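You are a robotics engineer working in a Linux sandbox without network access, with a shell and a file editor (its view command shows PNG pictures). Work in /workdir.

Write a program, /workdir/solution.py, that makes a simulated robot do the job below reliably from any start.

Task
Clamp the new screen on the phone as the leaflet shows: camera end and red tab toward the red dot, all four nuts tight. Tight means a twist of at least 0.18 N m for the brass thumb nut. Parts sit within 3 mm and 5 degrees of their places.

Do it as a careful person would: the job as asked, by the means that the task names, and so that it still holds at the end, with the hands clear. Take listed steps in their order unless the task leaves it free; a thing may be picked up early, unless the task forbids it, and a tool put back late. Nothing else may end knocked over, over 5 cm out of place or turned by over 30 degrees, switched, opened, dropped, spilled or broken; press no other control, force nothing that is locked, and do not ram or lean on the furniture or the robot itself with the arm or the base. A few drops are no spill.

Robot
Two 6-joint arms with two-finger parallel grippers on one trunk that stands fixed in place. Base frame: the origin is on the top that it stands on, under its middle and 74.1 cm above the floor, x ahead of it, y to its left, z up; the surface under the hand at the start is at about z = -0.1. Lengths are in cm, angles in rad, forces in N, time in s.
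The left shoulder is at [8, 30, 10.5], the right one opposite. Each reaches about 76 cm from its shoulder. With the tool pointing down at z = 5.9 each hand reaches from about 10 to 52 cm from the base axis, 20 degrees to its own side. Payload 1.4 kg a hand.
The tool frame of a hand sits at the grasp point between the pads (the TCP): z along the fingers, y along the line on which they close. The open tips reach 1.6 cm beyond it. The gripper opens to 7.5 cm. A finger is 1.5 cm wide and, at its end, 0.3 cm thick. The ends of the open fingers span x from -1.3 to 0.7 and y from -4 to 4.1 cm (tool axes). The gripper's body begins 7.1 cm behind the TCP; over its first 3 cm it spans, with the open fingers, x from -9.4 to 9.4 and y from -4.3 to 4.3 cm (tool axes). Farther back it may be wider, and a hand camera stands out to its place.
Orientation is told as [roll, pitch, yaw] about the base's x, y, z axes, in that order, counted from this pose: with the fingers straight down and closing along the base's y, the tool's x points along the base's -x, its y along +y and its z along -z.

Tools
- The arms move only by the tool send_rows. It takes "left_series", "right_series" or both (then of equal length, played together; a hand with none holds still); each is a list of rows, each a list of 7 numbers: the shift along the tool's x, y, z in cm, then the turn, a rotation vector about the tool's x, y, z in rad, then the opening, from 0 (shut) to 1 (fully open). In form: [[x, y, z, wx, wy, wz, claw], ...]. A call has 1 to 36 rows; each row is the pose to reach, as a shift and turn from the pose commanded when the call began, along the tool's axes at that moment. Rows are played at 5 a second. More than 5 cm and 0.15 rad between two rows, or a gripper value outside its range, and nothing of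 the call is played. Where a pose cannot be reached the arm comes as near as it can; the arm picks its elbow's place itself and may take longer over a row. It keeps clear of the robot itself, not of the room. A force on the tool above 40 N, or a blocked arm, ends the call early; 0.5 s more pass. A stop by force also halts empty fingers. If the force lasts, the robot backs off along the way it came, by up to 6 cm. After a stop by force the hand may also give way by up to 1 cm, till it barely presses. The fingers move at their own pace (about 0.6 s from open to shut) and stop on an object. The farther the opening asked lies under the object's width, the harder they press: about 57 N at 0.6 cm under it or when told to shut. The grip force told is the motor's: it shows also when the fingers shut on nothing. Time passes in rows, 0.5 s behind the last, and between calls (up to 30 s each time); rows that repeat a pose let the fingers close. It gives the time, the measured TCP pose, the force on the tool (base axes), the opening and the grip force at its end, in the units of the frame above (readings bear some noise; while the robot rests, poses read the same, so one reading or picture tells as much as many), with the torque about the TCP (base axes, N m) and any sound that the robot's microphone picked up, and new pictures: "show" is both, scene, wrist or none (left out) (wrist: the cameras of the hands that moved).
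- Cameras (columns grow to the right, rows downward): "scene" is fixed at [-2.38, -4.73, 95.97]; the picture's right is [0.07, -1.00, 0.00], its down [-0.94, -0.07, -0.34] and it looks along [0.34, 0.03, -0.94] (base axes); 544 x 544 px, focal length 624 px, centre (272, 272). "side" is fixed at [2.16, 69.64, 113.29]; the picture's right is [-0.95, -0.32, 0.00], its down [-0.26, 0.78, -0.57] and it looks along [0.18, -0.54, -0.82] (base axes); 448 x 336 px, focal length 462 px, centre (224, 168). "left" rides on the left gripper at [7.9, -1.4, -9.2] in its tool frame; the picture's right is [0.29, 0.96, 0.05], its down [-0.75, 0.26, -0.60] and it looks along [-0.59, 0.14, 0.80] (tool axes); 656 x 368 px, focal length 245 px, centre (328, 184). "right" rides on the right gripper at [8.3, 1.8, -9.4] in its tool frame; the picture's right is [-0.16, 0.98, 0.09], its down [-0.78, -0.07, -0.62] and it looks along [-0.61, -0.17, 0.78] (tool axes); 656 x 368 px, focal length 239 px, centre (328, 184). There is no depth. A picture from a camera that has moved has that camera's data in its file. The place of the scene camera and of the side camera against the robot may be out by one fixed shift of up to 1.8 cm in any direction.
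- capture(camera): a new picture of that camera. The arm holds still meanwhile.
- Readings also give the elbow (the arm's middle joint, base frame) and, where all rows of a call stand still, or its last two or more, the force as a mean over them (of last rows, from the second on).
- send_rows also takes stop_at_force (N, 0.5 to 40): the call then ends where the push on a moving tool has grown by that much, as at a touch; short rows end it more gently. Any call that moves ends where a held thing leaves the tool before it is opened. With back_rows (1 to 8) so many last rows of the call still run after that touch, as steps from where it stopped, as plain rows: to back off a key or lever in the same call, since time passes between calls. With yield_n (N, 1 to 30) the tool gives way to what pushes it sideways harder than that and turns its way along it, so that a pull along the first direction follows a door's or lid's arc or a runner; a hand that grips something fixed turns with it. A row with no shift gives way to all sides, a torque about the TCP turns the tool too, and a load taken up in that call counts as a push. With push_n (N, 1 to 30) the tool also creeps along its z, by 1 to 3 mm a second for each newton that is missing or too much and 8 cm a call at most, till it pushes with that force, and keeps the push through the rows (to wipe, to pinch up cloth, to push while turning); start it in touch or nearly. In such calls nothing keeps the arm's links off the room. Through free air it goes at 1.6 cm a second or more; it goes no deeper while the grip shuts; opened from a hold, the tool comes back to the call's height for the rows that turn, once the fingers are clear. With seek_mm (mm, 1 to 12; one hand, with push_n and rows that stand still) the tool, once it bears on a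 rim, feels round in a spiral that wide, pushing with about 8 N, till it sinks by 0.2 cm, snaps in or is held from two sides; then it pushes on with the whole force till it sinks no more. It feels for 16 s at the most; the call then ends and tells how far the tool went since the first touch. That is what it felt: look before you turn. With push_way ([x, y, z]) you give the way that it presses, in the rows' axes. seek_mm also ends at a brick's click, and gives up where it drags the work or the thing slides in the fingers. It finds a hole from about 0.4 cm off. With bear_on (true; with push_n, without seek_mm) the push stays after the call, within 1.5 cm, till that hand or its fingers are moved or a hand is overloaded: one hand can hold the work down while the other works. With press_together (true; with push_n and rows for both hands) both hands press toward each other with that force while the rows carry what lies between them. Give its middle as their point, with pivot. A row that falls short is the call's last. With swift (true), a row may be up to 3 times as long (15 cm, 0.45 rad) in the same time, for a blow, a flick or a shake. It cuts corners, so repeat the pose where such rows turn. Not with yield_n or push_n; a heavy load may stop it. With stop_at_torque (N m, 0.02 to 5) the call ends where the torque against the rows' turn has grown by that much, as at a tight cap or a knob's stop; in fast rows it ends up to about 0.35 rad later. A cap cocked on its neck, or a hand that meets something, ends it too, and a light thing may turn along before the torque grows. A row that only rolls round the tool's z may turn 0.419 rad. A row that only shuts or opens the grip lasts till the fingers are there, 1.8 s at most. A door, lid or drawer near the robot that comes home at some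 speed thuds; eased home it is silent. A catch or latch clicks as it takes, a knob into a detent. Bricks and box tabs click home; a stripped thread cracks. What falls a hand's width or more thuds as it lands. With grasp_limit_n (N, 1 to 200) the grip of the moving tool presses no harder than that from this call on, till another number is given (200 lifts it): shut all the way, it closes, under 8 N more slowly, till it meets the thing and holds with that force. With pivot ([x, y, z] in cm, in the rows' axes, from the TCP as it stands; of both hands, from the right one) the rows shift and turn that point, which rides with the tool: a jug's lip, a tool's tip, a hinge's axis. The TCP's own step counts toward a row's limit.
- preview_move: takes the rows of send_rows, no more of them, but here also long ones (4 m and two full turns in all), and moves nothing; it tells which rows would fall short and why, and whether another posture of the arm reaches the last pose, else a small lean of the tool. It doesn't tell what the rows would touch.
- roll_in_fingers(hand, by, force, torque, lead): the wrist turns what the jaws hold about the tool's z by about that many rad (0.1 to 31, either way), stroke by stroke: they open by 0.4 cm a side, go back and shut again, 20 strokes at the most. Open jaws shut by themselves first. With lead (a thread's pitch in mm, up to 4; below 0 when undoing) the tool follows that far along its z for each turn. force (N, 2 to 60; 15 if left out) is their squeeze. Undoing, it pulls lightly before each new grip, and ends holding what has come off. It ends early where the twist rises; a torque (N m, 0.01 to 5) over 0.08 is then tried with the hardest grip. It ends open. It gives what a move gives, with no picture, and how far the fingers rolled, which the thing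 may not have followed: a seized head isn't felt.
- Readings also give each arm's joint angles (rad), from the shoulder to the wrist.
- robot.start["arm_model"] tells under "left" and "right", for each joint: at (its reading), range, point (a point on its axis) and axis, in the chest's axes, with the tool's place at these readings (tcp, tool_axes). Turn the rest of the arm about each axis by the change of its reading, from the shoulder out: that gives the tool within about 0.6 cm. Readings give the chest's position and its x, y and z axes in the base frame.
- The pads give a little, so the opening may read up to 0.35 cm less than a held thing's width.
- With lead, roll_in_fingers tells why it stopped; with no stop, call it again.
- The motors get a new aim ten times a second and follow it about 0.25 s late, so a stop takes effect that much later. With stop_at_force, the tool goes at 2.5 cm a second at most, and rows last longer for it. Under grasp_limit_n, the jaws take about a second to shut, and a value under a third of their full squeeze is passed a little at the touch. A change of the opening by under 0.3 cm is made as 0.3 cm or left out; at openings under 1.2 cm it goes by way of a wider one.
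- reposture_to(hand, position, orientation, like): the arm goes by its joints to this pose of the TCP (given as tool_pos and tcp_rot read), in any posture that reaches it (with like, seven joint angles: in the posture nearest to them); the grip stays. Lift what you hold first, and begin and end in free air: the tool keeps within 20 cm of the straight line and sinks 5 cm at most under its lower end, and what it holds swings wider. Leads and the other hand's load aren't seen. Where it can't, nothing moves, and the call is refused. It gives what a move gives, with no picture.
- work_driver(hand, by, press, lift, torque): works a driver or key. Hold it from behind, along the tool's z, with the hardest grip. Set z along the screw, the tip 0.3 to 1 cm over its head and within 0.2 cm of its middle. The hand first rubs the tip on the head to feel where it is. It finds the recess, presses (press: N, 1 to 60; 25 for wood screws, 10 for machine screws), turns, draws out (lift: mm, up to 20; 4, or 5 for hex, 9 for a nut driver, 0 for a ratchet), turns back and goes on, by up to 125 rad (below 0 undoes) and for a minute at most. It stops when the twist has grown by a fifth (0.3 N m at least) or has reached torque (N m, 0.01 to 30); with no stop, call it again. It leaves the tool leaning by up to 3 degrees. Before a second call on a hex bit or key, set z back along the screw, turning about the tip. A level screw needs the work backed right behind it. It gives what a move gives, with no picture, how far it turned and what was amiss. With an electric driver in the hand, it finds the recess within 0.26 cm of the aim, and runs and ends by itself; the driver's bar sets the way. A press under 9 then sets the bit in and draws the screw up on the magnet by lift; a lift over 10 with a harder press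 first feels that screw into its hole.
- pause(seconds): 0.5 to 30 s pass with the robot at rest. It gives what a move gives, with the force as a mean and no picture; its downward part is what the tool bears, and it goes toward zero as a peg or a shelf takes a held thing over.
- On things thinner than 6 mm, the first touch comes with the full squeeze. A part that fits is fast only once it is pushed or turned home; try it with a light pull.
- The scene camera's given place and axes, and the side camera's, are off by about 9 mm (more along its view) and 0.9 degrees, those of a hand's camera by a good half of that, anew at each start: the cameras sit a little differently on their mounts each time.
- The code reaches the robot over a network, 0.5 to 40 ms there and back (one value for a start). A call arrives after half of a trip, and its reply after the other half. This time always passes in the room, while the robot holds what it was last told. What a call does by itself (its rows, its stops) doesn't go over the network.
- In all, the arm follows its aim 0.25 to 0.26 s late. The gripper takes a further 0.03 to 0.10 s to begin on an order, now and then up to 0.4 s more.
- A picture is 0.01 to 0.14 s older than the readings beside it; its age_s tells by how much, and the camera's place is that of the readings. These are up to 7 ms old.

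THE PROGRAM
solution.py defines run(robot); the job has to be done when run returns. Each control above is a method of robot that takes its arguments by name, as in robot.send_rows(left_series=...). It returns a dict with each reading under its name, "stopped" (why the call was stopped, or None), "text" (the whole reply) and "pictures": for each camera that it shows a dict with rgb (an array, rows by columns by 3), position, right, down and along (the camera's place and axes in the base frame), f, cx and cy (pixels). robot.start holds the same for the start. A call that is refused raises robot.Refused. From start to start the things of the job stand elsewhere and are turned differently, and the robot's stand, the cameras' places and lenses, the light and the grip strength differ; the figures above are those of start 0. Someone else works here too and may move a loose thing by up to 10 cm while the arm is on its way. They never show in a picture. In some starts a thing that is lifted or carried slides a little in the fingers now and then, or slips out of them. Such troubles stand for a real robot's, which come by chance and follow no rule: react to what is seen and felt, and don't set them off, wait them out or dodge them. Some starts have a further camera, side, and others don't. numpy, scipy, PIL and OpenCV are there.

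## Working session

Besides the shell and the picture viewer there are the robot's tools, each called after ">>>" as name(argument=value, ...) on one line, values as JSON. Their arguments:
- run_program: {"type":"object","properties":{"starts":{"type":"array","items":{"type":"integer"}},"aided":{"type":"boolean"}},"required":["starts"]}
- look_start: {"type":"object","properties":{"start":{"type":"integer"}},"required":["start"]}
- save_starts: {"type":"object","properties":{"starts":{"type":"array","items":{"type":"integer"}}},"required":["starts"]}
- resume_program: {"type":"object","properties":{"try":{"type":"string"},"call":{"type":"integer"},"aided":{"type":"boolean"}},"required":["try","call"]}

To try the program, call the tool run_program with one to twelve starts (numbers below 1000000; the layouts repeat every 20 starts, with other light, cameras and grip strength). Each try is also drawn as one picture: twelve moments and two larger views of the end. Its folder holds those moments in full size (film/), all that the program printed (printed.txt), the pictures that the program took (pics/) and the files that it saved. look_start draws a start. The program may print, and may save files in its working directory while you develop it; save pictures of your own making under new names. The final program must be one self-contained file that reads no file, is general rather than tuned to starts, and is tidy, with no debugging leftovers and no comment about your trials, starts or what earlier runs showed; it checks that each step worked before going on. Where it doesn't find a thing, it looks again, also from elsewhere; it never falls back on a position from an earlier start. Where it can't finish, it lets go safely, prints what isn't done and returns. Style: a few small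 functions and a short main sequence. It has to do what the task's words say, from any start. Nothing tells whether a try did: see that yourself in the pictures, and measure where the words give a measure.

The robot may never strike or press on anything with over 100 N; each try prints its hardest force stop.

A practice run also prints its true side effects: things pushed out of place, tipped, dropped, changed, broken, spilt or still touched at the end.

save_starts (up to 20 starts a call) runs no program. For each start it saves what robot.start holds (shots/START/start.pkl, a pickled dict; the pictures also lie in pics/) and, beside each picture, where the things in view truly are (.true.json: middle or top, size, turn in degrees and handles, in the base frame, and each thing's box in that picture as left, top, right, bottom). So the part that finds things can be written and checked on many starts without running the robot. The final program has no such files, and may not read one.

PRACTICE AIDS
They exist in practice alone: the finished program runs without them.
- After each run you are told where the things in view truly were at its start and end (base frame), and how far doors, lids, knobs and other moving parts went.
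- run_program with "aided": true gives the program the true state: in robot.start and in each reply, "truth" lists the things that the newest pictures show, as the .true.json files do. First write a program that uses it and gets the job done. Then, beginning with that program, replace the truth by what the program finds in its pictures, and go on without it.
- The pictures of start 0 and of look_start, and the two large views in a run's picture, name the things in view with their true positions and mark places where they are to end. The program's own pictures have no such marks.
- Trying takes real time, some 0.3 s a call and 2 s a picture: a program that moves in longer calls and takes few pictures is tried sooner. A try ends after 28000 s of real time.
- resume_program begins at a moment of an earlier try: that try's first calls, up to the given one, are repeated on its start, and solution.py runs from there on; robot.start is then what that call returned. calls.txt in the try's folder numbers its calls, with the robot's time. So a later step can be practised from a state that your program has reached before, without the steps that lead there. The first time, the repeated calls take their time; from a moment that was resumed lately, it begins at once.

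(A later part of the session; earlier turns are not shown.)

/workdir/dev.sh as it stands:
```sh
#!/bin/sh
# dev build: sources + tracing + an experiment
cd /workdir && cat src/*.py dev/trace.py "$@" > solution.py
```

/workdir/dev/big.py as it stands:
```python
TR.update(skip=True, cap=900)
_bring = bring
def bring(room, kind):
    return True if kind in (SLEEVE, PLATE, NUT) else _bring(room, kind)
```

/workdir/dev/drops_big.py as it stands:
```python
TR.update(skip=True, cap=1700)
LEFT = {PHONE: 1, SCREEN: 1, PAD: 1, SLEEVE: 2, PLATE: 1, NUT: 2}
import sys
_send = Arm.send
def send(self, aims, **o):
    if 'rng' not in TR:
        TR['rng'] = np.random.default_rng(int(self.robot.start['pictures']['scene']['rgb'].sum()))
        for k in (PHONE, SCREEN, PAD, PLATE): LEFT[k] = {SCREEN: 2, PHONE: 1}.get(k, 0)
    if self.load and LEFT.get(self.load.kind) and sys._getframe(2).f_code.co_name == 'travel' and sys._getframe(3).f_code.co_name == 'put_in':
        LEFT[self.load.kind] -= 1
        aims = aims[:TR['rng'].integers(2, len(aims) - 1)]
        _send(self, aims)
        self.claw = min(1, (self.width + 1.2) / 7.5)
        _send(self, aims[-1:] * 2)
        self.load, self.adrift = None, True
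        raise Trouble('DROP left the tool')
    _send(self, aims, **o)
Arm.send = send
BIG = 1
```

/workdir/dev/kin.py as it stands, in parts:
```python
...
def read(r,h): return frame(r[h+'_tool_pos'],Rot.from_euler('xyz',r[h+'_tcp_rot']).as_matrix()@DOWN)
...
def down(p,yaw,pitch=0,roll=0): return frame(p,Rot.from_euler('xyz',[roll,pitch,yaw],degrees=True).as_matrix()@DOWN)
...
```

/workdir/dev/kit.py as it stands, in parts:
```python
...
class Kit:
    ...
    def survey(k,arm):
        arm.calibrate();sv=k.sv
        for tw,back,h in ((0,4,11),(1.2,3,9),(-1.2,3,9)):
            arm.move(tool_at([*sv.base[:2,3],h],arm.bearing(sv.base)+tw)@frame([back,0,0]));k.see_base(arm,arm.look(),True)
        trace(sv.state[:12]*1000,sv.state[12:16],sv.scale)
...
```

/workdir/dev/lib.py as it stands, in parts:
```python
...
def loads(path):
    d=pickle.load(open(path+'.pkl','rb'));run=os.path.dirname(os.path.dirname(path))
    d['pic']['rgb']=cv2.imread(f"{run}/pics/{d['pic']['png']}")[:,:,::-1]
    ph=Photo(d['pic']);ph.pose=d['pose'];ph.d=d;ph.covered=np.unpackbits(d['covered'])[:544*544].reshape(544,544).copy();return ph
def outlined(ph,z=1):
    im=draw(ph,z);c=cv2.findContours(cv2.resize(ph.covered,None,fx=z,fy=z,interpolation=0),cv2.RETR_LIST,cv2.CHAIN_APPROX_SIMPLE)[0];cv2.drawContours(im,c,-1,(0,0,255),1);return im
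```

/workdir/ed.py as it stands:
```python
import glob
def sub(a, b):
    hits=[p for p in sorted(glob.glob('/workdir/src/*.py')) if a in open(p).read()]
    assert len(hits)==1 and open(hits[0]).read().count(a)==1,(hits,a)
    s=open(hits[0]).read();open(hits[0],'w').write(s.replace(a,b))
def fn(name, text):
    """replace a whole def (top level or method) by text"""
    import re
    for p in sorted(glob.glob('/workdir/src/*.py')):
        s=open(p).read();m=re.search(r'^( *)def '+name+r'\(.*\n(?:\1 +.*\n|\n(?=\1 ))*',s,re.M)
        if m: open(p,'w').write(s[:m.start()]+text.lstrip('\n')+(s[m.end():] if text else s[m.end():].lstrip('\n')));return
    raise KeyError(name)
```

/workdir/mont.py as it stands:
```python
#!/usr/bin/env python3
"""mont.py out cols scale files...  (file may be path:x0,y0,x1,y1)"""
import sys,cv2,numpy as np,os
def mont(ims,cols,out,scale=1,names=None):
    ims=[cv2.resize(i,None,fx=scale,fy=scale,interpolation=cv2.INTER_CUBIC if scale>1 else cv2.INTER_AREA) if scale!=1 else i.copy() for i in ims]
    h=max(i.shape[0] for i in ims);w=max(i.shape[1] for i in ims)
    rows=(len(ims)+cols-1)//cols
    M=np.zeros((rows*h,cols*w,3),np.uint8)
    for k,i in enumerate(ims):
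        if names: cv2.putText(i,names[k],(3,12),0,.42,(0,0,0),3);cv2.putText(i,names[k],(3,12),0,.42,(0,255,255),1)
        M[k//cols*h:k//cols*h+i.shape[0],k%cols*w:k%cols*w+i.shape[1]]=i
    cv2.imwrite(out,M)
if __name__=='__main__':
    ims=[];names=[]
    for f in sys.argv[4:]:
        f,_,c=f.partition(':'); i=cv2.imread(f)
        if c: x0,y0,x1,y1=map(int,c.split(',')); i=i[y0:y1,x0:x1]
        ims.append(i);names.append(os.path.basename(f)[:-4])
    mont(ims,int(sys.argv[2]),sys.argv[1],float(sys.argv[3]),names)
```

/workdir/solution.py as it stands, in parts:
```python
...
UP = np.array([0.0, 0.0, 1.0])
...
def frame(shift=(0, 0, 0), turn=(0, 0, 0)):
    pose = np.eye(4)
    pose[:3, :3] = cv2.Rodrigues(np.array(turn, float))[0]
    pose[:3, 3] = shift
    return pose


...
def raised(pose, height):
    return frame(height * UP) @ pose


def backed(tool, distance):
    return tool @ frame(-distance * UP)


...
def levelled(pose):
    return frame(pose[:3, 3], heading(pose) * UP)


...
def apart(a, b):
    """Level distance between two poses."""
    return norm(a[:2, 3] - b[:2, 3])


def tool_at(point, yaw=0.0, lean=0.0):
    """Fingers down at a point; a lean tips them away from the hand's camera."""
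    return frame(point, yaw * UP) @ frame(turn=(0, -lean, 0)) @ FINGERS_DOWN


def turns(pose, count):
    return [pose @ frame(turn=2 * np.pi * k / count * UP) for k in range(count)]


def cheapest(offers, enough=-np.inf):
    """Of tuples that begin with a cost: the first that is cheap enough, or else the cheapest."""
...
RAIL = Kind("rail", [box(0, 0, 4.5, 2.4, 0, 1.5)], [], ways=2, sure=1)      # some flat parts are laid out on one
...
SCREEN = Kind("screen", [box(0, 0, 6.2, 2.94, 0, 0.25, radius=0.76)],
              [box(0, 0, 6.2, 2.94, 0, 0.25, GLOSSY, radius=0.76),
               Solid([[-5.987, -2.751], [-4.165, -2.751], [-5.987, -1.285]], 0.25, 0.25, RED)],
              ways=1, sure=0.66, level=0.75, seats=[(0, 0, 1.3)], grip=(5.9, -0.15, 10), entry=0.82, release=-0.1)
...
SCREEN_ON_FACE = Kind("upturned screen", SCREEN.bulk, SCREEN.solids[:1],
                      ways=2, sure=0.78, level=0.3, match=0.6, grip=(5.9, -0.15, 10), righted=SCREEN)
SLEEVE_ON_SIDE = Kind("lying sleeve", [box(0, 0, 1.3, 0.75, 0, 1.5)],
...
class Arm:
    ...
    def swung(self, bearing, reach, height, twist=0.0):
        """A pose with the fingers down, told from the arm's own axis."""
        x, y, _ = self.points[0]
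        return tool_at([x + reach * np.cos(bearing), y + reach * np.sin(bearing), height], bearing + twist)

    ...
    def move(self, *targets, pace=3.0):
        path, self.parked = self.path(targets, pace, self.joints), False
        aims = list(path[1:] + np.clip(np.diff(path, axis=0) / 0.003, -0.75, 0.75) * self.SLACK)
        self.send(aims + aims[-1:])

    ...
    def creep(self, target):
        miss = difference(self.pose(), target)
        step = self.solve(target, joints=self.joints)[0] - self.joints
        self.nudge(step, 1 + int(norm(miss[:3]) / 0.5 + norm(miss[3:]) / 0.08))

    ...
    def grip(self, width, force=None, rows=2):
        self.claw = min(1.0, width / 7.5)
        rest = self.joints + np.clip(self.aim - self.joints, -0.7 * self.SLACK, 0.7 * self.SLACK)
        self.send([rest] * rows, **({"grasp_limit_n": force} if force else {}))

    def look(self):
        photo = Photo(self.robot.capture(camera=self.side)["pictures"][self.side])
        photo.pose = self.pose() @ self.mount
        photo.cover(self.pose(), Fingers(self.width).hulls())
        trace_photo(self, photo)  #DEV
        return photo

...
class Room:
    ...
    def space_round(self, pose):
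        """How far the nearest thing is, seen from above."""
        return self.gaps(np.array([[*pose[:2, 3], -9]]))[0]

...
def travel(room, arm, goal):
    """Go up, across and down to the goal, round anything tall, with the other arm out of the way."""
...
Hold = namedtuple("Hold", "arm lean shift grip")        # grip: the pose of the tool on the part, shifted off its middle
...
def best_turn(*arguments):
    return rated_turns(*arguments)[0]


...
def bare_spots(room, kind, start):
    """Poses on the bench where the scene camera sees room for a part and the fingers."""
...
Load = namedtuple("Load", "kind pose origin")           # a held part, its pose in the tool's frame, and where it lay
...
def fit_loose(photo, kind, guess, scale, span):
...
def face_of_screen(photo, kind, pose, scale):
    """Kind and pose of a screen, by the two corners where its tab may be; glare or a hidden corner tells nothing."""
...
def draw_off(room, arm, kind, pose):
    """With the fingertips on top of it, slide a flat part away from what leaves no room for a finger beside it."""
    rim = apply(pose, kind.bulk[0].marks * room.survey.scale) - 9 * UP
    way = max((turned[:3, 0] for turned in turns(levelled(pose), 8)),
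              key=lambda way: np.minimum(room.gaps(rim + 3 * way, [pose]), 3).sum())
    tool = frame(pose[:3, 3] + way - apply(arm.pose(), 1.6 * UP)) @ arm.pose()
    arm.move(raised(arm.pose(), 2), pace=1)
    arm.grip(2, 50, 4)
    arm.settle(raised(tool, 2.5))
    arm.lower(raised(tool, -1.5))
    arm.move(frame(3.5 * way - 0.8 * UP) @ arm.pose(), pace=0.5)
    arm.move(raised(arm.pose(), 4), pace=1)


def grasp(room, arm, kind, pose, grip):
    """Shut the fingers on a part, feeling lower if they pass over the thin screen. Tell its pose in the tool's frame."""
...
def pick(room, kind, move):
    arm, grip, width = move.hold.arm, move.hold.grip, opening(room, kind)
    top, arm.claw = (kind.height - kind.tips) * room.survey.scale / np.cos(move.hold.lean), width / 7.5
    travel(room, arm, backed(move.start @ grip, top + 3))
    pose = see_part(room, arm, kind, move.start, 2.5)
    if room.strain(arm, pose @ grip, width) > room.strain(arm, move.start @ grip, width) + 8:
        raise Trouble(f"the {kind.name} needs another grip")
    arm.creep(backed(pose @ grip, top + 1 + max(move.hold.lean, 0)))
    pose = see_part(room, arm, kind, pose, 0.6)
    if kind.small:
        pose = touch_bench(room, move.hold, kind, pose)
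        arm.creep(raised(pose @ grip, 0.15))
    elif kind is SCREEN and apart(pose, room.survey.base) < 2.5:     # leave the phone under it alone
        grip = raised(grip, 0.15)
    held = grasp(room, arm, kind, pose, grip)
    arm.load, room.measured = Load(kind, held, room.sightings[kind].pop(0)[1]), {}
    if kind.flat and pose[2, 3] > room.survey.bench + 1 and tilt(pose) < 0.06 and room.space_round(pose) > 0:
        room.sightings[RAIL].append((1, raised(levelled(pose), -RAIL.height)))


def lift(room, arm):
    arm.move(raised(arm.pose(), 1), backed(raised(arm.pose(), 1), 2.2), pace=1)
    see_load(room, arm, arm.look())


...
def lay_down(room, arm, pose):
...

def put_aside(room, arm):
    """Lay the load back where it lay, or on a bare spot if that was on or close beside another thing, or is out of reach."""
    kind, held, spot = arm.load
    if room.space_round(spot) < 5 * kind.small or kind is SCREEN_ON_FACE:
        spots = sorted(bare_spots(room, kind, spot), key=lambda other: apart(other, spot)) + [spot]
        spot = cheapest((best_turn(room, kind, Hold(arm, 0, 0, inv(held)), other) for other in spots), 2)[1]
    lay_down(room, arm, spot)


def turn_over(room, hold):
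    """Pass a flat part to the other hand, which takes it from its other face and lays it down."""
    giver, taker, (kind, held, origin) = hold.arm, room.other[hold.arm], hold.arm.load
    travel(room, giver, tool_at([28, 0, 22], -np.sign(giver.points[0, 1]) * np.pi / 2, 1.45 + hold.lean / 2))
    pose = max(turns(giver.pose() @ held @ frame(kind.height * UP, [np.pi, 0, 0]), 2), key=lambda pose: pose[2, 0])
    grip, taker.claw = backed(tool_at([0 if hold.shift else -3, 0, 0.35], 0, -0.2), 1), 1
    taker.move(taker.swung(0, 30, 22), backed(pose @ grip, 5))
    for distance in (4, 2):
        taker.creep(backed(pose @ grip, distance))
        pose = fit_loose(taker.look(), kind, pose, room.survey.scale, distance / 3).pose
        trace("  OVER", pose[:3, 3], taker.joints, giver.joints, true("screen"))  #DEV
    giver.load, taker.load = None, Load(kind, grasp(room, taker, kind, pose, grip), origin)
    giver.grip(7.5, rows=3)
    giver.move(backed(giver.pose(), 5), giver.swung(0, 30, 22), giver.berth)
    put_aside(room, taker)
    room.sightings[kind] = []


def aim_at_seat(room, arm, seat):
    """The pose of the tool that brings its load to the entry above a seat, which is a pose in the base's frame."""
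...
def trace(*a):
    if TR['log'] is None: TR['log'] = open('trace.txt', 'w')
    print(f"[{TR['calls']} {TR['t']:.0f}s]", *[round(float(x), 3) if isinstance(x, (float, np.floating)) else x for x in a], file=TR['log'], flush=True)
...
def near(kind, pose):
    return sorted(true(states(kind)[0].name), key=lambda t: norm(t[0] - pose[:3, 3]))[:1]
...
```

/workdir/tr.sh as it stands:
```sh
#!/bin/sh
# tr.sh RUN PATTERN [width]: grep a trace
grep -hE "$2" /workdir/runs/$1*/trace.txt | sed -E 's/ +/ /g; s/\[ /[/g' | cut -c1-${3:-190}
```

```bash
cd /workdir && for s in 86 93 95 99; do echo == $s; ./tr.sh 043_start$s 'OVER|PLAN|TROUBLE| see |laid|SEATED|down|sweep upt' 200 | awk '/SEATED/{print; exit} {print}'; done
```

```text
== 86
[23 45s] sweep upturned screen []
[25 48s] sweep upturned screen []
[26 48s] sweep upturned screen []
[31 59s] see screen 0.964 118 [0.96] [5.54 3.06 6.19 -10.82 -12.37 -47.14] [([33.4, 30.3, 1.0], 171.0, 0)]
[33 60s] see screen 0.978 134 [0.98] [-0.97 0.76 0.06 -4.64 -7.8 -2.47] [([33.4, 30.3, 1.0], 171.0, 0)]
[34 62s] down 0 [-0.2 0.17 0.53 -4.89 0.03 0.74]
[41 76s] OVER [27.89 -0.62 20.73] [0.33 -0.31 2.52 -0.41 0.32 -0.15] [0.58 -0.32 2.35 -0.25 0.61 -0.17] [([28.0, -1.0, 20.9], 92.0, 82), ([61.9, 0.5, 12.4], -104.0, 0)]
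[43 78s] OVER [27.85 -0.64 20.79] [0.42 -0.29 2.54 -0.5 0.43 -0.14] [0.58 -0.32 2.35 -0.25 0.61 -0.17] [([28.0, -1.0, 20.9], 92.0, 82), ([61.9, 0.5, 12.4], -104.0, 0)]
[44 80s] down 0 [-0.77 -0.01 -1.37 -4.21 2. 1.02]
[57 107s] laid 0.509
[62 114s] sweep upturned screen [(1.0, [34.3, -15.0])]
[62 114s] PLAN upturned screen 0.237 right 0 ([34.3, -15.0], 32, 0.4) ([34.3, -15.0], 32, 0.4) None
[64 119s] see upturned screen 0.97 111 [0.97] [1.63 0.05 -3.21 8.09 -12.02 38.2 ] []
[66 121s] see upturned screen 0.975 119 [0.97] [-1.37 -1.71 -0.18 2.89 3.83 5.02] []
[67 123s] down 0 [-1.13 -0. 1.23 0.99 -8.09 -1.46]
[74 138s] OVER [28.53 0.96 22.45] [0.34 -0.34 2.5 -0.36 0.32 -0.25] [0.56 -0.29 2.31 -0.21 0.6 -0.18] [([28.4, 1.1, 22.2], -97.0, 97), ([61.9, 0.5, 12.4], -104.0, 0)]
[76 140s] OVER [28.52 0.96 22.48] [0.42 -0.32 2.5 -0.45 0.42 -0.13] [0.56 -0.29 2.31 -0.21 0.6 -0.18] [([28.4, 1.1, 22.2], -97.0, 97), ([61.9, 0.5, 12.4], -104.0, 0)]
[77 142s] down 0 [-0.97 1.07 -0.31 0.77 -4.98 2.74]
[89 170s] laid 0.608
[150 180s] PLAN screen 5.618 left 0 ([19.2, 17.9], 18, 2.1) ([28.1, 2.4], 35, -0.9) (0, 0, 1.3)
[152 187s] see screen 0.917 136 [0.92] [3.32 1.26 -6.78 -2.34 -11.02 44.83] [([19.4, 18.2, -0.5], 81.0, 0)]
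[154 190s] see screen 0.948 129 [0.95] [-0.03 0.66 0.04 3.22 -1.03 -0.44] [([19.4, 18.2, -0.5], 81.0, 0)]
[157 193s] down 0 [1.15 -3.83 1.31 8.28 3.37 0.22]
[174 218s] SEATED screen 0.883 122 [-0.97 -0.58 -6.85] 0.012 [([28.2, 2.5, 1.6], -107.0, 0)]
== 93
[40 46s] see screen 0.966 116 [0.97] [5.06 6.23 6.43 -9.83 -16.04 5.32] [([20.9, 31.5, 0.9], -173.0, 0)]
[42 48s] see screen 0.922 124 [0.92] [-0.75 -0.65 -0.26 -4.61 -9.39 4.92] [([20.9, 31.5, 0.9], -173.0, 0)]
[43 49s] down 0 [-0.76 0.33 -0.32 1.64 -3.73 0.2 ]
[50 64s] OVER [28.21 -0.71 21.03] [0.34 -0.33 2.43 -0.06 0.31 -0.42] [0.57 -0.28 2.23 0.07 0.65 -0.27] [([28.0, -0.7, 20.7], 129.0, 87), ([54.8, 5.4, 11.8], -86.0, 0)]
[52 66s] OVER [28.2 -0.72 21.02] [0.42 -0.3 2.43 -0.16 0.38 -0.34] [0.57 -0.28 2.23 0.07 0.65 -0.27] [([28.0, -0.7, 20.7], 129.0, 87), ([54.8, 5.4, 11.8], -86.0, 0)]
[55 70s] down 0 [2.29 1.77 0.52 -10.64 5.38 18.8 ]
[67 98s] laid 0.585
[72 107s] sweep upturned screen [(0.68, [37.2, 13.9])]
[74 111s] sweep upturned screen [(0.69, [22.8, -7.5])]
[75 111s] sweep upturned screen [(0.68, [37.5, 5.3]), (0.68, [37.0, 13.9])]
[78 119s] sweep upturned screen [(0.78, [36.4, 14.0])]
[78 119s] PLAN upturned screen 0.269 left 0 ([36.2, 14.1], 34, 0.4) ([36.2, 14.1], 34, 0.4) None
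[80 122s] see upturned screen 0.585 83 [0.59] [14.76 0.69 -16.49 -23.56 -101.95 99.22] []
[80 122s] TROUBLE the upturned screen is not where it was 
[83 127s] sweep upturned screen [(0.69, [37.5, 5.3]), (0.68, [37.0, 13.9])]
[85 132s] sweep upturned screen [(0.69, [22.8, -7.5])]
[86 132s] sweep upturned screen []
[89 140s] sweep upturned screen [(0.75, [36.4, 14.0])]
[90 140s] sweep upturned screen []
[93 149s] sweep upturned screen []
[94 149s] sweep upturned screen [(0.68, [37.5, 5.3])]
[97 160s] sweep upturned screen []
[98 160s] sweep upturned screen [(0.69, [37.0, 13.9])]
[101 170s] sweep upturned screen []
[102 170s] sweep upturned screen []
[105 177s] sweep upturned screen []
[106 177s] sweep upturned screen [(0.68, [37.5, 5.3]), (0.68, [37.0, 13.9])]
[109 184s] sweep upturned screen []
[110 184s] sweep upturned screen [(0.68, [37.5, 5.3]), (0.68, [37.0, 13.9])]
[113 191s] sweep upturned screen []
[114 191s] sweep upturned screen [(0.68, [37.5, 5.3])]
[117 200s] sweep upturned screen []
[118 200s] sweep upturned screen []
[121 210s] sweep upturned screen []
[122 210s] sweep upturned screen []
[125 220s] sweep upturned screen []
[126 220s] sweep upturned screen [(0.68, [37.5, 5.3]), (0.68, [37.0, 13.9])]
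[129 228s] sweep upturned screen []
[130 228s] sweep upturned screen [(0.93, [19.2, 14.9])]
[130 228s] PLAN upturned screen 0.681 left 0 ([19.2, 14.9], 20, 0.9) ([19.2, 14.9], 20, 0.9) None
[132 233s] see upturned screen 0.961 102 [0.96] [1.61 -0.9 -4.75 -7.29 -10.16 11.88] []
[134 235s] see upturned screen 0.968 108 [0.97] [-0.48 0.7 -0.05 -1.04 0.98 -0.47] []
[137 238s] down 0 [-1.74 -1.87 0.83 8. -10.1 1.15]
[144 254s] OVER [28.5 -1.14 23.47] [0.32 -0.34 2.52 -0.37 0.27 -0.24] [0.54 -0.29 2.33 -0.21 0.59 -0.14] [([28.2, -1.1, 22.0], 98.0, 97), ([54.8, 5.4, 11.8], -86.0, 0)]
[146 256s] OVER [28.44 -1.02 22.39] [0.4 -0.32 2.46 -0.36 0.35 -0.2 ] [0.54 -0.29 2.33 -0.21 0.59 -0.14] [([28.2, -1.1, 22.0], 98.0, 97), ([54.8, 5.4, 11.8], -86.0, 0)]
[147 258s] down 0 [0.12 0.8 0.59 0.76 -2.86 -2.14]
[161 288s] laid 0.559
[166 297s] sweep upturned screen [(0.68, [37.5, 5.3])]
[168 301s] sweep upturned screen []
[169 301s] sweep upturned screen [(0.69, [37.5, 5.3]), (0.68, [37.0, 13.9])]
[172 309s] sweep upturned screen [(0.78, [36.4, 14.0])]
[172 309s] PLAN upturned screen 2.659 left 0.4 ([36.2, 14.1], 34, 0.4) ([36.2, 14.1], 34, 0.4) None
[174 312s] see upturned screen 0.628 88 [0.63] [24.06 0.16 -14.07 -55.97 -211. 68.79] [([19.1, 14.8, -0.6], -173.0, 0)]
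[176 316s] see upturned screen 0.51 75 [0.51] [10.33 2.36 0.01 6.91 -5.75 -92.23] [([19.1, 14.8, -0.6], -173.0, 0)]
[176 316s] TROUBLE the upturned screen is not where it was 
[179 320s] sweep upturned screen []
[181 325s] sweep upturned screen [(0.7, [22.8, -7.5])]
[182 325s] sweep upturned screen []
[185 333s] sweep upturned screen []
[186 333s] PLAN screen 4.271 right 0.2 ([19.2, 14.6], 47, -1.1) ([19.8, -3.9], 29, -1.0) (0, 0, 1.3)
[189 344s] see screen 0.244 44 [0.24] [-9.17 -2.42 -3.9 1.34 26.6 -69.61] [([12.0, 13.8, -0.6], -173.0, 0)]
[189 344s] TROUBLE the screen is not where it was 
[192 349s] sweep upturned screen []
[194 354s] sweep upturned screen []
[195 354s] sweep upturned screen []
[198 362s] sweep upturned screen []
[199 362s] sweep upturned screen []
[202 372s] sweep upturned screen []
[203 372s] sweep upturned screen []
[291 390s] PLAN screen 14.619 right 0 ([10.0, 15.0], 45, -1.3) ([31.0, -30.0], 25, 0.1) None
[293 398s] see screen 0.967 113 [0.97] [5.62 11.68 -4.37 -5.24 -8.58 14.4 ] [([9.6, 13.5, -0.6], -173.0, 0)]
[295 400s] see screen 0.969 115 [0.97] [0.04 -0.2 -0.31 -3.58 -3.1 -0.98] [([9.6, 13.5, -0.6], -173.0, 0)]
[298 403s] down 0 [0.14 -2.39 1.9 15.67 2.99 -0.54]
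[309 418s] laid -0.094
[312 421s] PLAN screen 3.19 right 0.2 ([31.0, -30.0], 25, 0.1) ([19.8, -3.9], 29, -1.0) (0, 0, 1.3)
[314 424s] see screen 0.962 139 [0.96] [-0.04 0.82 0.53 6.67 -7.82 -5.11] [([31.2, -29.7, -0.6], -174.0, 0)]
[316 426s] see screen 0.963 139 [0.96] [-0.49 -0.08 -0.33 1.48 1.41 -0.39] [([31.2, -29.7, -0.6], -174.0, 0)]
[319 429s] down 0 [-2.16 0.78 1.33 -0.46 -10.71 -2.39]
[335 447s] SEATED screen 0.784 125 [0.2 0.13 -5.86] 0.007 [([19.8, -4.0, 1.3], -174.0, 0)]
== 95
[46 50s] see screen 0.979 140 [0.98] [6.24 2.77 5.18 -12.42 -4.83 20.97] [([19.7, 30.5, 1.0], -158.0, 0)]
[48 52s] see screen 0.905 136 [0.91] [0.83 -0.06 -0.02 -2.74 -6.58 -0.61] [([19.7, 30.5, 1.0], -158.0, 0)]
[49 54s] down 0 [1.37 0.26 -0.85 3.64 2.96 4.53]
[56 68s] OVER [28.39 -0.42 20.45] [0.36 -0.3 2.41 -0.07 0.37 -0.44] [0.58 -0.26 2.22 0.09 0.62 -0.33] [([27.0, -1.0, 20.7], 118.0, 87), ([56.3, 7.1, 12.3], -83.0, 0)]
[58 70s] OVER [28.36 -0.42 20.48] [0.45 -0.26 2.42 -0.19 0.47 -0.33] [0.58 -0.26 2.22 0.09 0.62 -0.33] [([27.0, -1.0, 20.7], 118.0, 87), ([56.3, 7.1, 12.3], -83.0, 0)]
[59 72s] down 0 [-0.35 0.24 0.43 3.12 0.86 -0.74]
[72 100s] laid 0.113
[77 108s] sweep upturned screen [(1.0, [22.5, -17.6]), (0.69, [39.0, -6.3])]
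[77 108s] PLAN upturned screen 3.398 right 0.4 ([22.5, -17.6], 21, 0.8) ([22.5, -17.6], 21, 0.8) None
[79 114s] see upturned screen 0.977 120 [0.98] [2.93 -4.58 -9.05 -8.11 -19.63 20.57] []
[81 116s] see upturned screen 0.978 120 [0.98] [0.03 -1.23 0.01 -4.92 -1.18 2.19] []
[84 119s] down 0 [-1.99 -1.4 2.19 3. -14.37 -7.54]
[91 134s] OVER [28.16 0.61 21.01] [0.32 -0.03 2.75 -1.45 0.3 0.34] [0.55 -0.21 2.55 -0.85 0.6 0.07] [([26.5, 0.9, 20.8], -86.0, 110), ([56.3, 7.1, 12.3], -83.0, 0)]
[93 136s] OVER [28.15 0.61 21.02] [0.42 0. 2.73 -1.43 0.43 0.26] [0.55 -0.21 2.55 -0.85 0.6 0.07] [([26.5, 0.9, 20.8], -86.0, 110), ([56.3, 7.1, 12.3], -83.0, 0)]
[94 138s] down 0 [0.94 -0.03 0.81 4.32 0.5 -3.62]
[107 167s] laid 0.198
[112 175s] PLAN screen 3.427 left 0.2 ([34.1, 12.0], 33, 1.0) ([20.9, -0.8], 34, -0.4) (0, 0, 1.3)
[114 181s] see screen 0.96 139 [0.96] [-0.03 0.46 -9.32 -5.43 4.98 -52.34] [([32.9, 11.9, -0.5], -158.0, 0)]
[116 183s] see screen 0.961 139 [0.96] [0.92 -0.1 0.16 -3.76 -2.9 0.62] [([32.9, 11.9, -0.5], -158.0, 0)]
[117 184s] down 0 [-0.9 0.4 1.1 1.16 -2.72 -0.32]
[134 204s] SEATED screen 0.755 125 [0.96 0.56 -6.01] 0.0 [([19.7, -0.9, 1.3], 93.0, 0)]
== 99
[51 51s] see screen 0.961 110 [0.96] [18.59 0.01 7.24 -3.55 -10.83 -22.48] [([22.2, 34.7, 1.3], 167.0, 0)]
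[53 53s] see screen 0.893 132 [0.89] [0.41 0. 0.32 0.01 -9.66 4.37] [([22.2, 34.7, 1.3], 167.0, 0)]
[54 54s] down 0 [-0.53 0.36 -0.82 -2.37 1.82 -8.36]
[61 71s] OVER [26.92 -0.39 19.3 ] [0.32 -0.32 2.4 -0.05 0.32 -0.42] [0.66 -0.3 2.25 -0.02 0.7 -0.35] [([27.3, -1.1, 20.2], 143.0, 87), ([54.8, 6.8, 12.2], -93.0, 0)]
[63 73s] OVER [26.92 -0.5 19.38] [0.44 -0.33 2.49 -0.23 0.48 -0.27] [0.66 -0.3 2.25 -0.02 0.7 -0.35] [([27.3, -1.1, 20.2], 143.0, 87), ([54.8, 6.8, 12.2], -93.0, 0)]
[65 76s] down 0 [0. 0.72 -0.54 -4.7 -2.55 -6.09]
[78 103s] laid -0.384
[83 111s] sweep upturned screen [(1.0, [19.3, -14.7])]
[83 111s] PLAN upturned screen 3.399 right 0 ([19.3, -14.7], 20, -1.6) ([19.3, -14.7], 20, -1.6) None
[85 115s] see upturned screen 0.964 105 [0.96] [2.48 -2.07 -12.73 -7.34 0.24 -29.12] []
[87 118s] see upturned screen 0.948 111 [0.95] [-0.84 -0.52 0.4 -1.59 -1.85 -0.21] []
[90 121s] down 0 [-0.71 1.69 1.52 -8.76 -2.53 1.9 ]
[97 139s] OVER [29.08 1.04 22.91] [0.39 -0.34 2.52 -0.45 0.36 -0.24] [0.53 -0.27 2.29 -0.19 0.57 -0.23] [([28.7, 0.9, 22.5], -97.0, 97), ([54.8, 6.8, 12.2], -93.0, 0)]
[99 141s] OVER [29.11 1.04 22.92] [0.47 -0.32 2.49 -0.47 0.46 -0.23] [0.53 -0.27 2.29 -0.19 0.57 -0.23] [([28.7, 0.9, 22.5], -97.0, 97), ([54.8, 6.8, 12.2], -93.0, 0)]
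[101 144s] down 0 [-0.37 -0.55 0.2 4.81 -5.69 4.64]
[115 177s] laid 0.608
[120 187s] PLAN screen 2.628 right 0 ([26.6, -14.7], 26, 0.1) ([22.4, 9.9], 43, 0.4) (0, 0, 1.3)
[122 191s] see screen 0.954 130 [0.95] [-1.38 5.47 -14.09 2.01 -14.05 50.08] [([27.4, -14.9, -0.2], -134.0, 0)]
[124 194s] see screen 0.954 125 [0.95] [1.24 -0.48 0.53 2.58 0.02 -0.26] [([27.4, -14.9, -0.2], -134.0, 0)]
[127 197s] down 0 [-1.98 -0.22 2.26 2.91 -5. 1.65]
[141 212s] SEATED screen 0.843 119 [0.1 0.5 -6.94] 0.012 [([22.6, 10.0, 1.8], -92.0, 0)]
```

View /workdir/runs/043_start99/film.png

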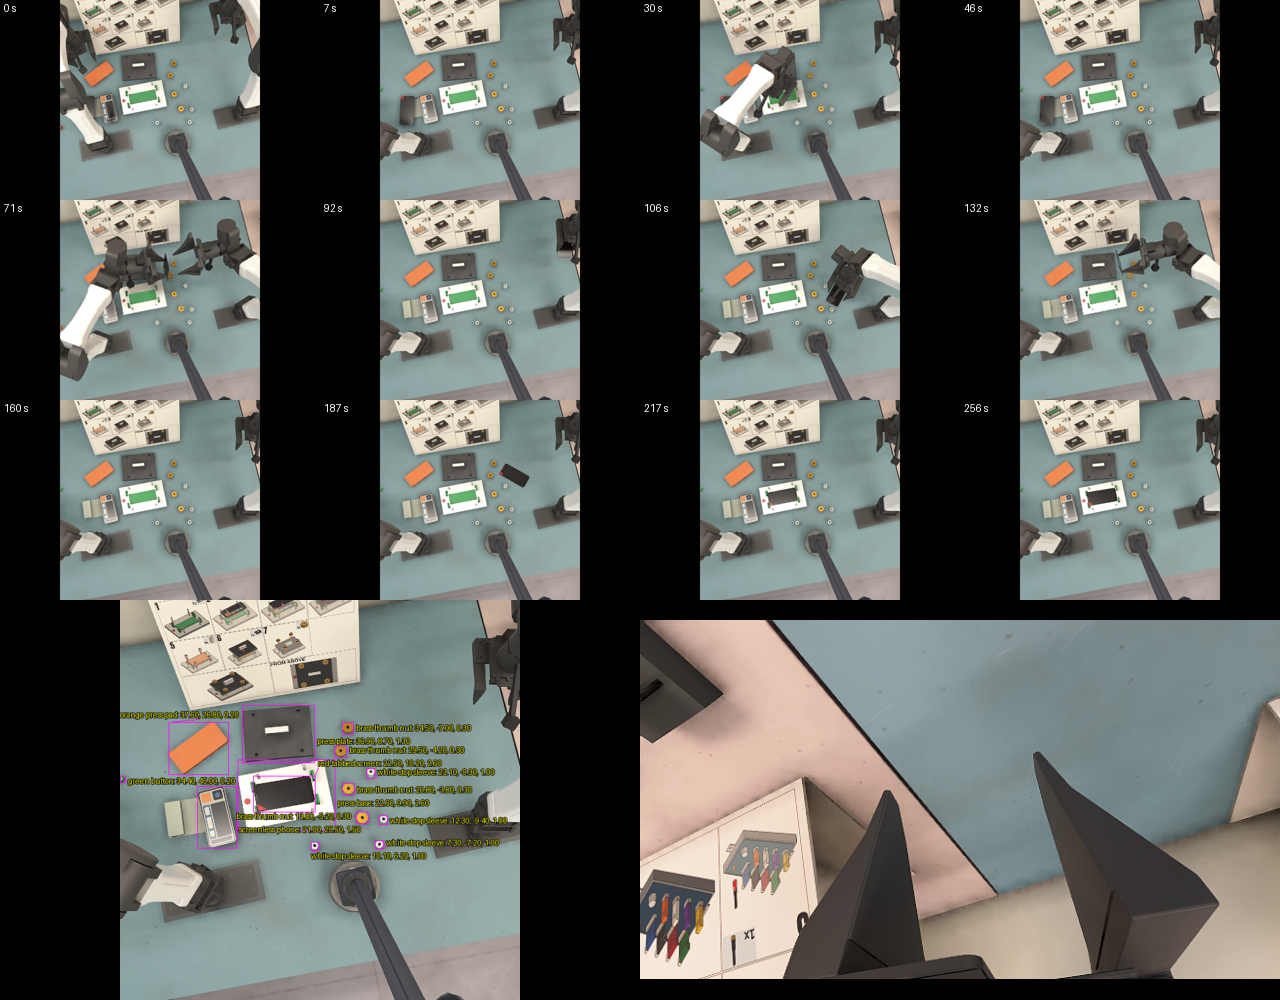

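```bash
cd /workdir; ./tr.sh 043_start95 '' 200 | grep -B28 -m1 'passed its limit' | cut -c1-200; echo; ./tr.sh 043_start93 '^\[(17[3-7]|18[5-9]|19[0-2]) ' 170 | grep -v sweep; cat > /tmp/a.py <<'EOF'
exec(open('/workdir/dev/lib.py').read())
fs=[]
for k,p in enumerate(['0072','0166','0186','0192']):
    ph=loads(f'/workdir/runs/043_start93/dbg/{p}_s'); cv2.imwrite(f'v/t{k}.png',outlined(ph)[60:400,:440]); fs.append(f'v/t{k}.png')
os.system('./mont.py v/m.png 2 1.3 '+' '.join(fs))
EOF
python3 /tmp/a.py
```

```text
[328 454s] DIP [0.56 -0.15 -1.32 -3.88 14.74 2. ]
[329 455s] mv r [21.37 -0.93 3.59] lag [-13 -21 14 -14 -14 -15] F [0.0, 3.9, 0.0] w 5.5 13.4 
[330 456s] mv r [21.36 -0.93 3.26] lag [-11 -24 18 -17 -9 -16] F [1.5, 3.9, 2.3] w 5.5 13.5 
[330 456s] sink -0.08 0.868
[331 456s] held 0.667 95 [-0.01 -0.01 -0.01 3.45 40.34 -0.93] 5.87 [([19.7, -1.0, 1.8], 93.0, 2)]
[331 456s] base 0.912 281
[331 456s] survey miss [-0.02 -0.4 -0.46 1.81 -1.42 -3.28]
[331 456s] off [-0.58 -0.42 -1.9 8.51 35.96 -0.18]
[331 456s] LIE screen -0.959 0.222
[332 457s] mv r [21.37 -0.88 3.28] lag [-7 -14 9 -8 -8 -8] F [0.2, 3.6, 0.8] w 6.51 0.1 
[333 458s] mv r [21.38 -1.17 6.5 ] lag [3 -27 -28 23 -1 4] F [0.6, -0.9, -3.6] w 6.51 0.1 
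[334 458s] base 0.833 329
[334 458s] survey miss [-0.06 1.11 -0.51 -0.18 0.58 -0.97]
[334 458s] SEATED screen 0.765 127 [-0.4 -0.48 -6.2 ] 0.011 [([19.7, -1.0, 1.3], 92.0, 0)]
[334 458s] TROUBLE the screen does not lie in its seat 
[335 463s] mv r [30.48 -35.02 11.63] lag [1 3 -17 17 3 19] F [-2.5, 0.2, -1.6] w 6.51 0.1 
[335 463s] ===== bring screen
[336 463s] sweep screen [(0.95, [21.3, -1.1]), (0.57, [35.6, -1.1])]
[336 463s] sweep pad [(1.0, [37.9, 28.2])]
[336 463s] sweep sleeve [(1.0, [13.8, -22.2]), (1.0, [31.9, 18.2]), (1.0, [7.7, -13.5]), (1.0, [11.2, -10.3])]
[336 463s] sweep plate []
[336 463s] sweep nut [(1.0, [31.7, -26.9]), (1.0, [42.3, -14.3]), (1.0, [29.0, -16.6]), (1.0, [5.6, 7.9])]
[336 463s] direct 25.593 18.969
[337 463s] sweep pad [(1.0, [37.9, 28.2])]
[337 463s] sweep sleeve [(1.0, [13.8, -22.2]), (1.0, [31.9, 18.2]), (1.0, [7.7, -13.5]), (1.0, [11.2, -10.3])]
[337 463s] sweep plate []
[337 463s] sweep nut [(1.0, [31.7, -26.9]), (1.0, [42.3, -14.3]), (1.0, [29.0, -16.6]), (1.0, [5.6, 7.9])]
[337 463s] PLAN screen 24.453 right 0 ([21.2, -1.1], 33, 0.6) ([40.0, -24.0], 35, -0.1) None
[338 473s] mv r [20.91 -4.71 6.24] lag [0 0 0 0 0 0] F [0.0, 1.3, 3.7] w 7.2 0.1 [('stopped', 'stopped in row 20 (right hand): the force on the tool passed its limit at 40 N (the readings are from aft

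[173 312s] mv l [34.15 13.98 4.97] lag [-6 8 28 -38 17 9] F [0.2, -0.1, 2.1] w 7.2 0.1 
[174 312s] see upturned screen 0.628 88 [0.63] [24.06 0.16 -14.07 -55.97 -211. 68.79] [([19.1, 14.8, -0.6], -173.0, 0)]
[175 316s] mv l [36.49 14.06 1.54] lag [-11 -12 18 -31 24 12] F [1.4, -2.2, 1.0] w 7.2 0.2 
[176 316s] see upturned screen 0.51 75 [0.51] [10.33 2.36 0.01 6.91 -5.75 -92.23] [([19.1, 14.8, -0.6], -173.0, 0)]
[176 316s] TROUBLE the upturned screen is not where it was 
[177 320s] mv l [20.82 48.79 11.82] lag [-5 6 -13 11 -15 -16] F [-1.7, -1.5, -1.1] w 7.2 0.1 
[177 320s] ===== bring screen
[186 333s] direct 4.271 9.66
[186 333s] PLAN screen 4.271 right 0.2 ([19.2, 14.6], 47, -1.1) ([19.8, -3.9], 29, -1.0) (0, 0, 1.3)
[187 339s] mv l [20.38 48.32 11.72] lag [-5 6 -21 -7 -13 8] F [-1.5, -2.4, -2.7] w 7.2 0.0 
[188 344s] mv r [18.32 14.43 5.73] lag [5 -11 24 -27 16 11] F [0.4, 3.5, 2.0] w 7.25 0.1 
[189 344s] see screen 0.244 44 [0.24] [-9.17 -2.42 -3.9 1.34 26.6 -69.61] [([12.0, 13.8, -0.6], -173.0, 0)]
[189 344s] TROUBLE the screen is not where it was 
[190 349s] mv r [30.25 -35.14 11.9 ] lag [0 9 -14 6 -15 -9] F [-2.9, 1.8, -2.1] w 7.25 0.0 
[190 349s] ===== bring screen
```

View /workdir/v/m.png

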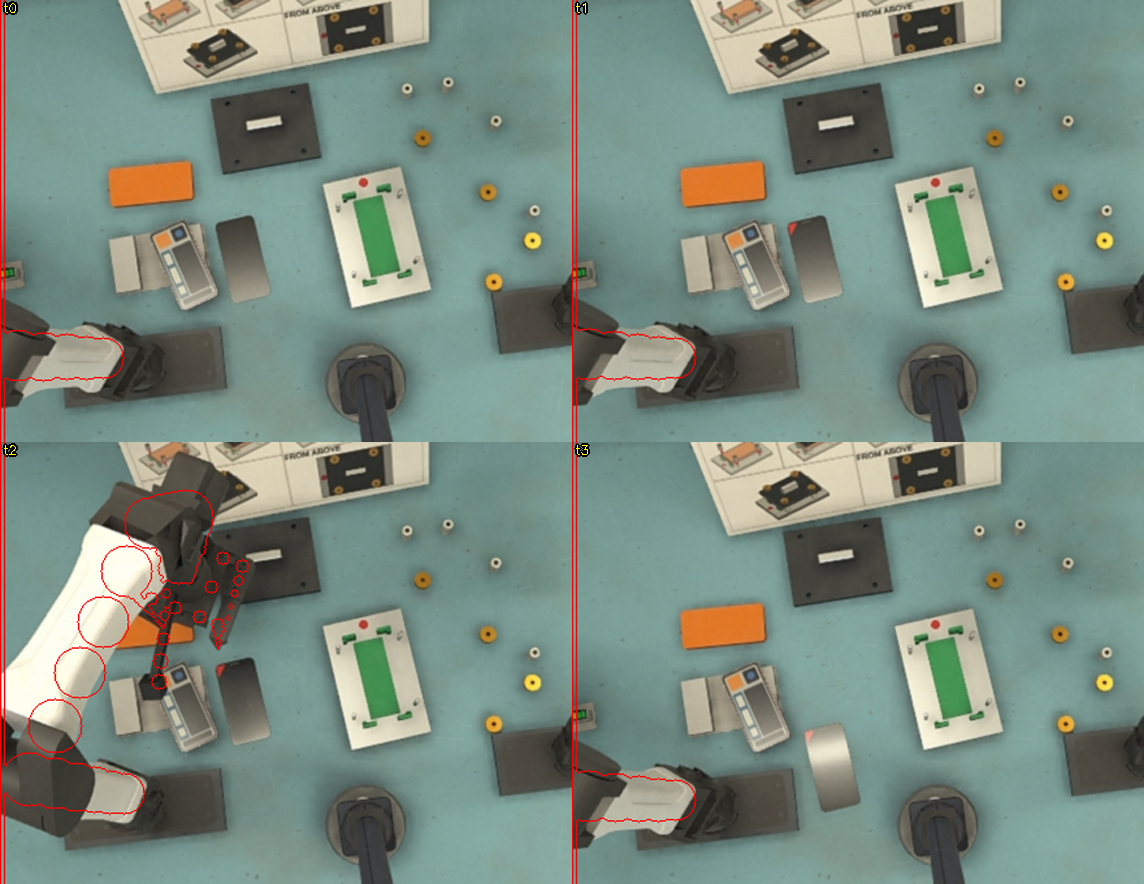

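```bash
cd /workdir && PYTHONPATH=. python3 - <<'EOF'
from ed import *
sub("level=0.3, match=0.6,","level=0.3, match=0.72,")
sub("travel(room, arm, backed(move.start @ grip, top + 3))","travel(room, arm, backed(move.start @ grip, top + (3.6 if kind.flat else 3)))")
fn('put_aside','''
def put_aside(room, arm, elsewhere=False):
    """Lay the load back where it lay, or on a bare spot if that was on or close beside another thing."""
    kind, held, spot = arm.load
    if elsewhere or room.space_round(spot) < 5 * kind.small:
        spots = sorted(bare_spots(room, kind, spot), key=lambda other: apart(other, spot)) + [spot]
        spot = cheapest((best_turn(room, kind, Hold(arm, 0, 0, inv(held)), other) for other in spots), 2)[1]
    lay_down(room, arm, spot)
''')
fn('turn_over','''
def turn_over(room, hold):
    """Pass the upturned screen to the other hand, which takes it from its front and lays it down."""
    giver, taker, (kind, held, origin), scale = hold.arm, room.other[hold.arm], hold.arm.load, room.survey.scale
    travel(room, giver, tool_at([28, 0, 22], -np.sign(giver.points[0, 1]) * np.pi / 2, 1.45 + hold.lean / 2))
    pose = max(turns(giver.pose() @ held @ frame(kind.height * UP, [np.pi, 0, 0]), 2), key=lambda pose: pose[2, 0])
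    grip, taker.claw = backed(tool_at([0 if hold.shift else -3, 0, 0.35], 0, -0.2), 1), 1
    taker.move(taker.swung(0, 30, 22), backed(pose @ grip, 5))
    for distance in (4, 2):
        taker.creep(backed(pose @ grip, distance))
        photo = taker.look()
        pose = fit_loose(photo, kind, pose, scale, distance / 3).pose
        trace("  OVER", pose[:3, 3], face_of_screen(photo, kind, pose, scale)[0].name, near(SCREEN, pose))  #DEV
    kind, turned = face_of_screen(photo, kind, pose, scale)
    giver.load, taker.load = None, Load(kind, grasp(room, taker, kind, pose, grip) @ inv(pose) @ turned, origin)
    giver.grip(7.5, rows=3)
    giver.move(backed(giver.pose(), 5), giver.swung(0, 30, 22), giver.berth)
    put_aside(room, taker, elsewhere=True)
''')
sub('''    else:
        lift(room, arm)
        turn_over(room, move.hold) if kind is SCREEN_ON_FACE else lay_down(room, arm, move.end)
''','''    elif kind is SCREEN_ON_FACE:
        lift(room, arm)
        turn_over(room, move.hold)
    else:
        lift(room, arm)
        lay_down(room, arm, move.end)
''')
sub('''        room.sightings[RAIL].append((1, raised(levelled(pose), -RAIL.height)))
''','''        room.sightings[RAIL].append((1, raised(levelled(pose), -RAIL.height)))
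        trace("RAIL", pose[:3, 3])  #DEV
''')
sub('''    arm.move(raised(arm.pose(), 2), pace=1)
    arm.grip(2, 50, 4)
''','''    trace("DRAW", way, near(kind, pose))  #DEV
    arm.move(raised(arm.pose(), 2), pace=1)
    arm.grip(2, 50, 4)
''')
EOF
./dev.sh dev/drops_big.py dev/big.py; python3 -c "import ast;ast.parse(open('/workdir/solution.py').read())"
```

```text
(no output)
```

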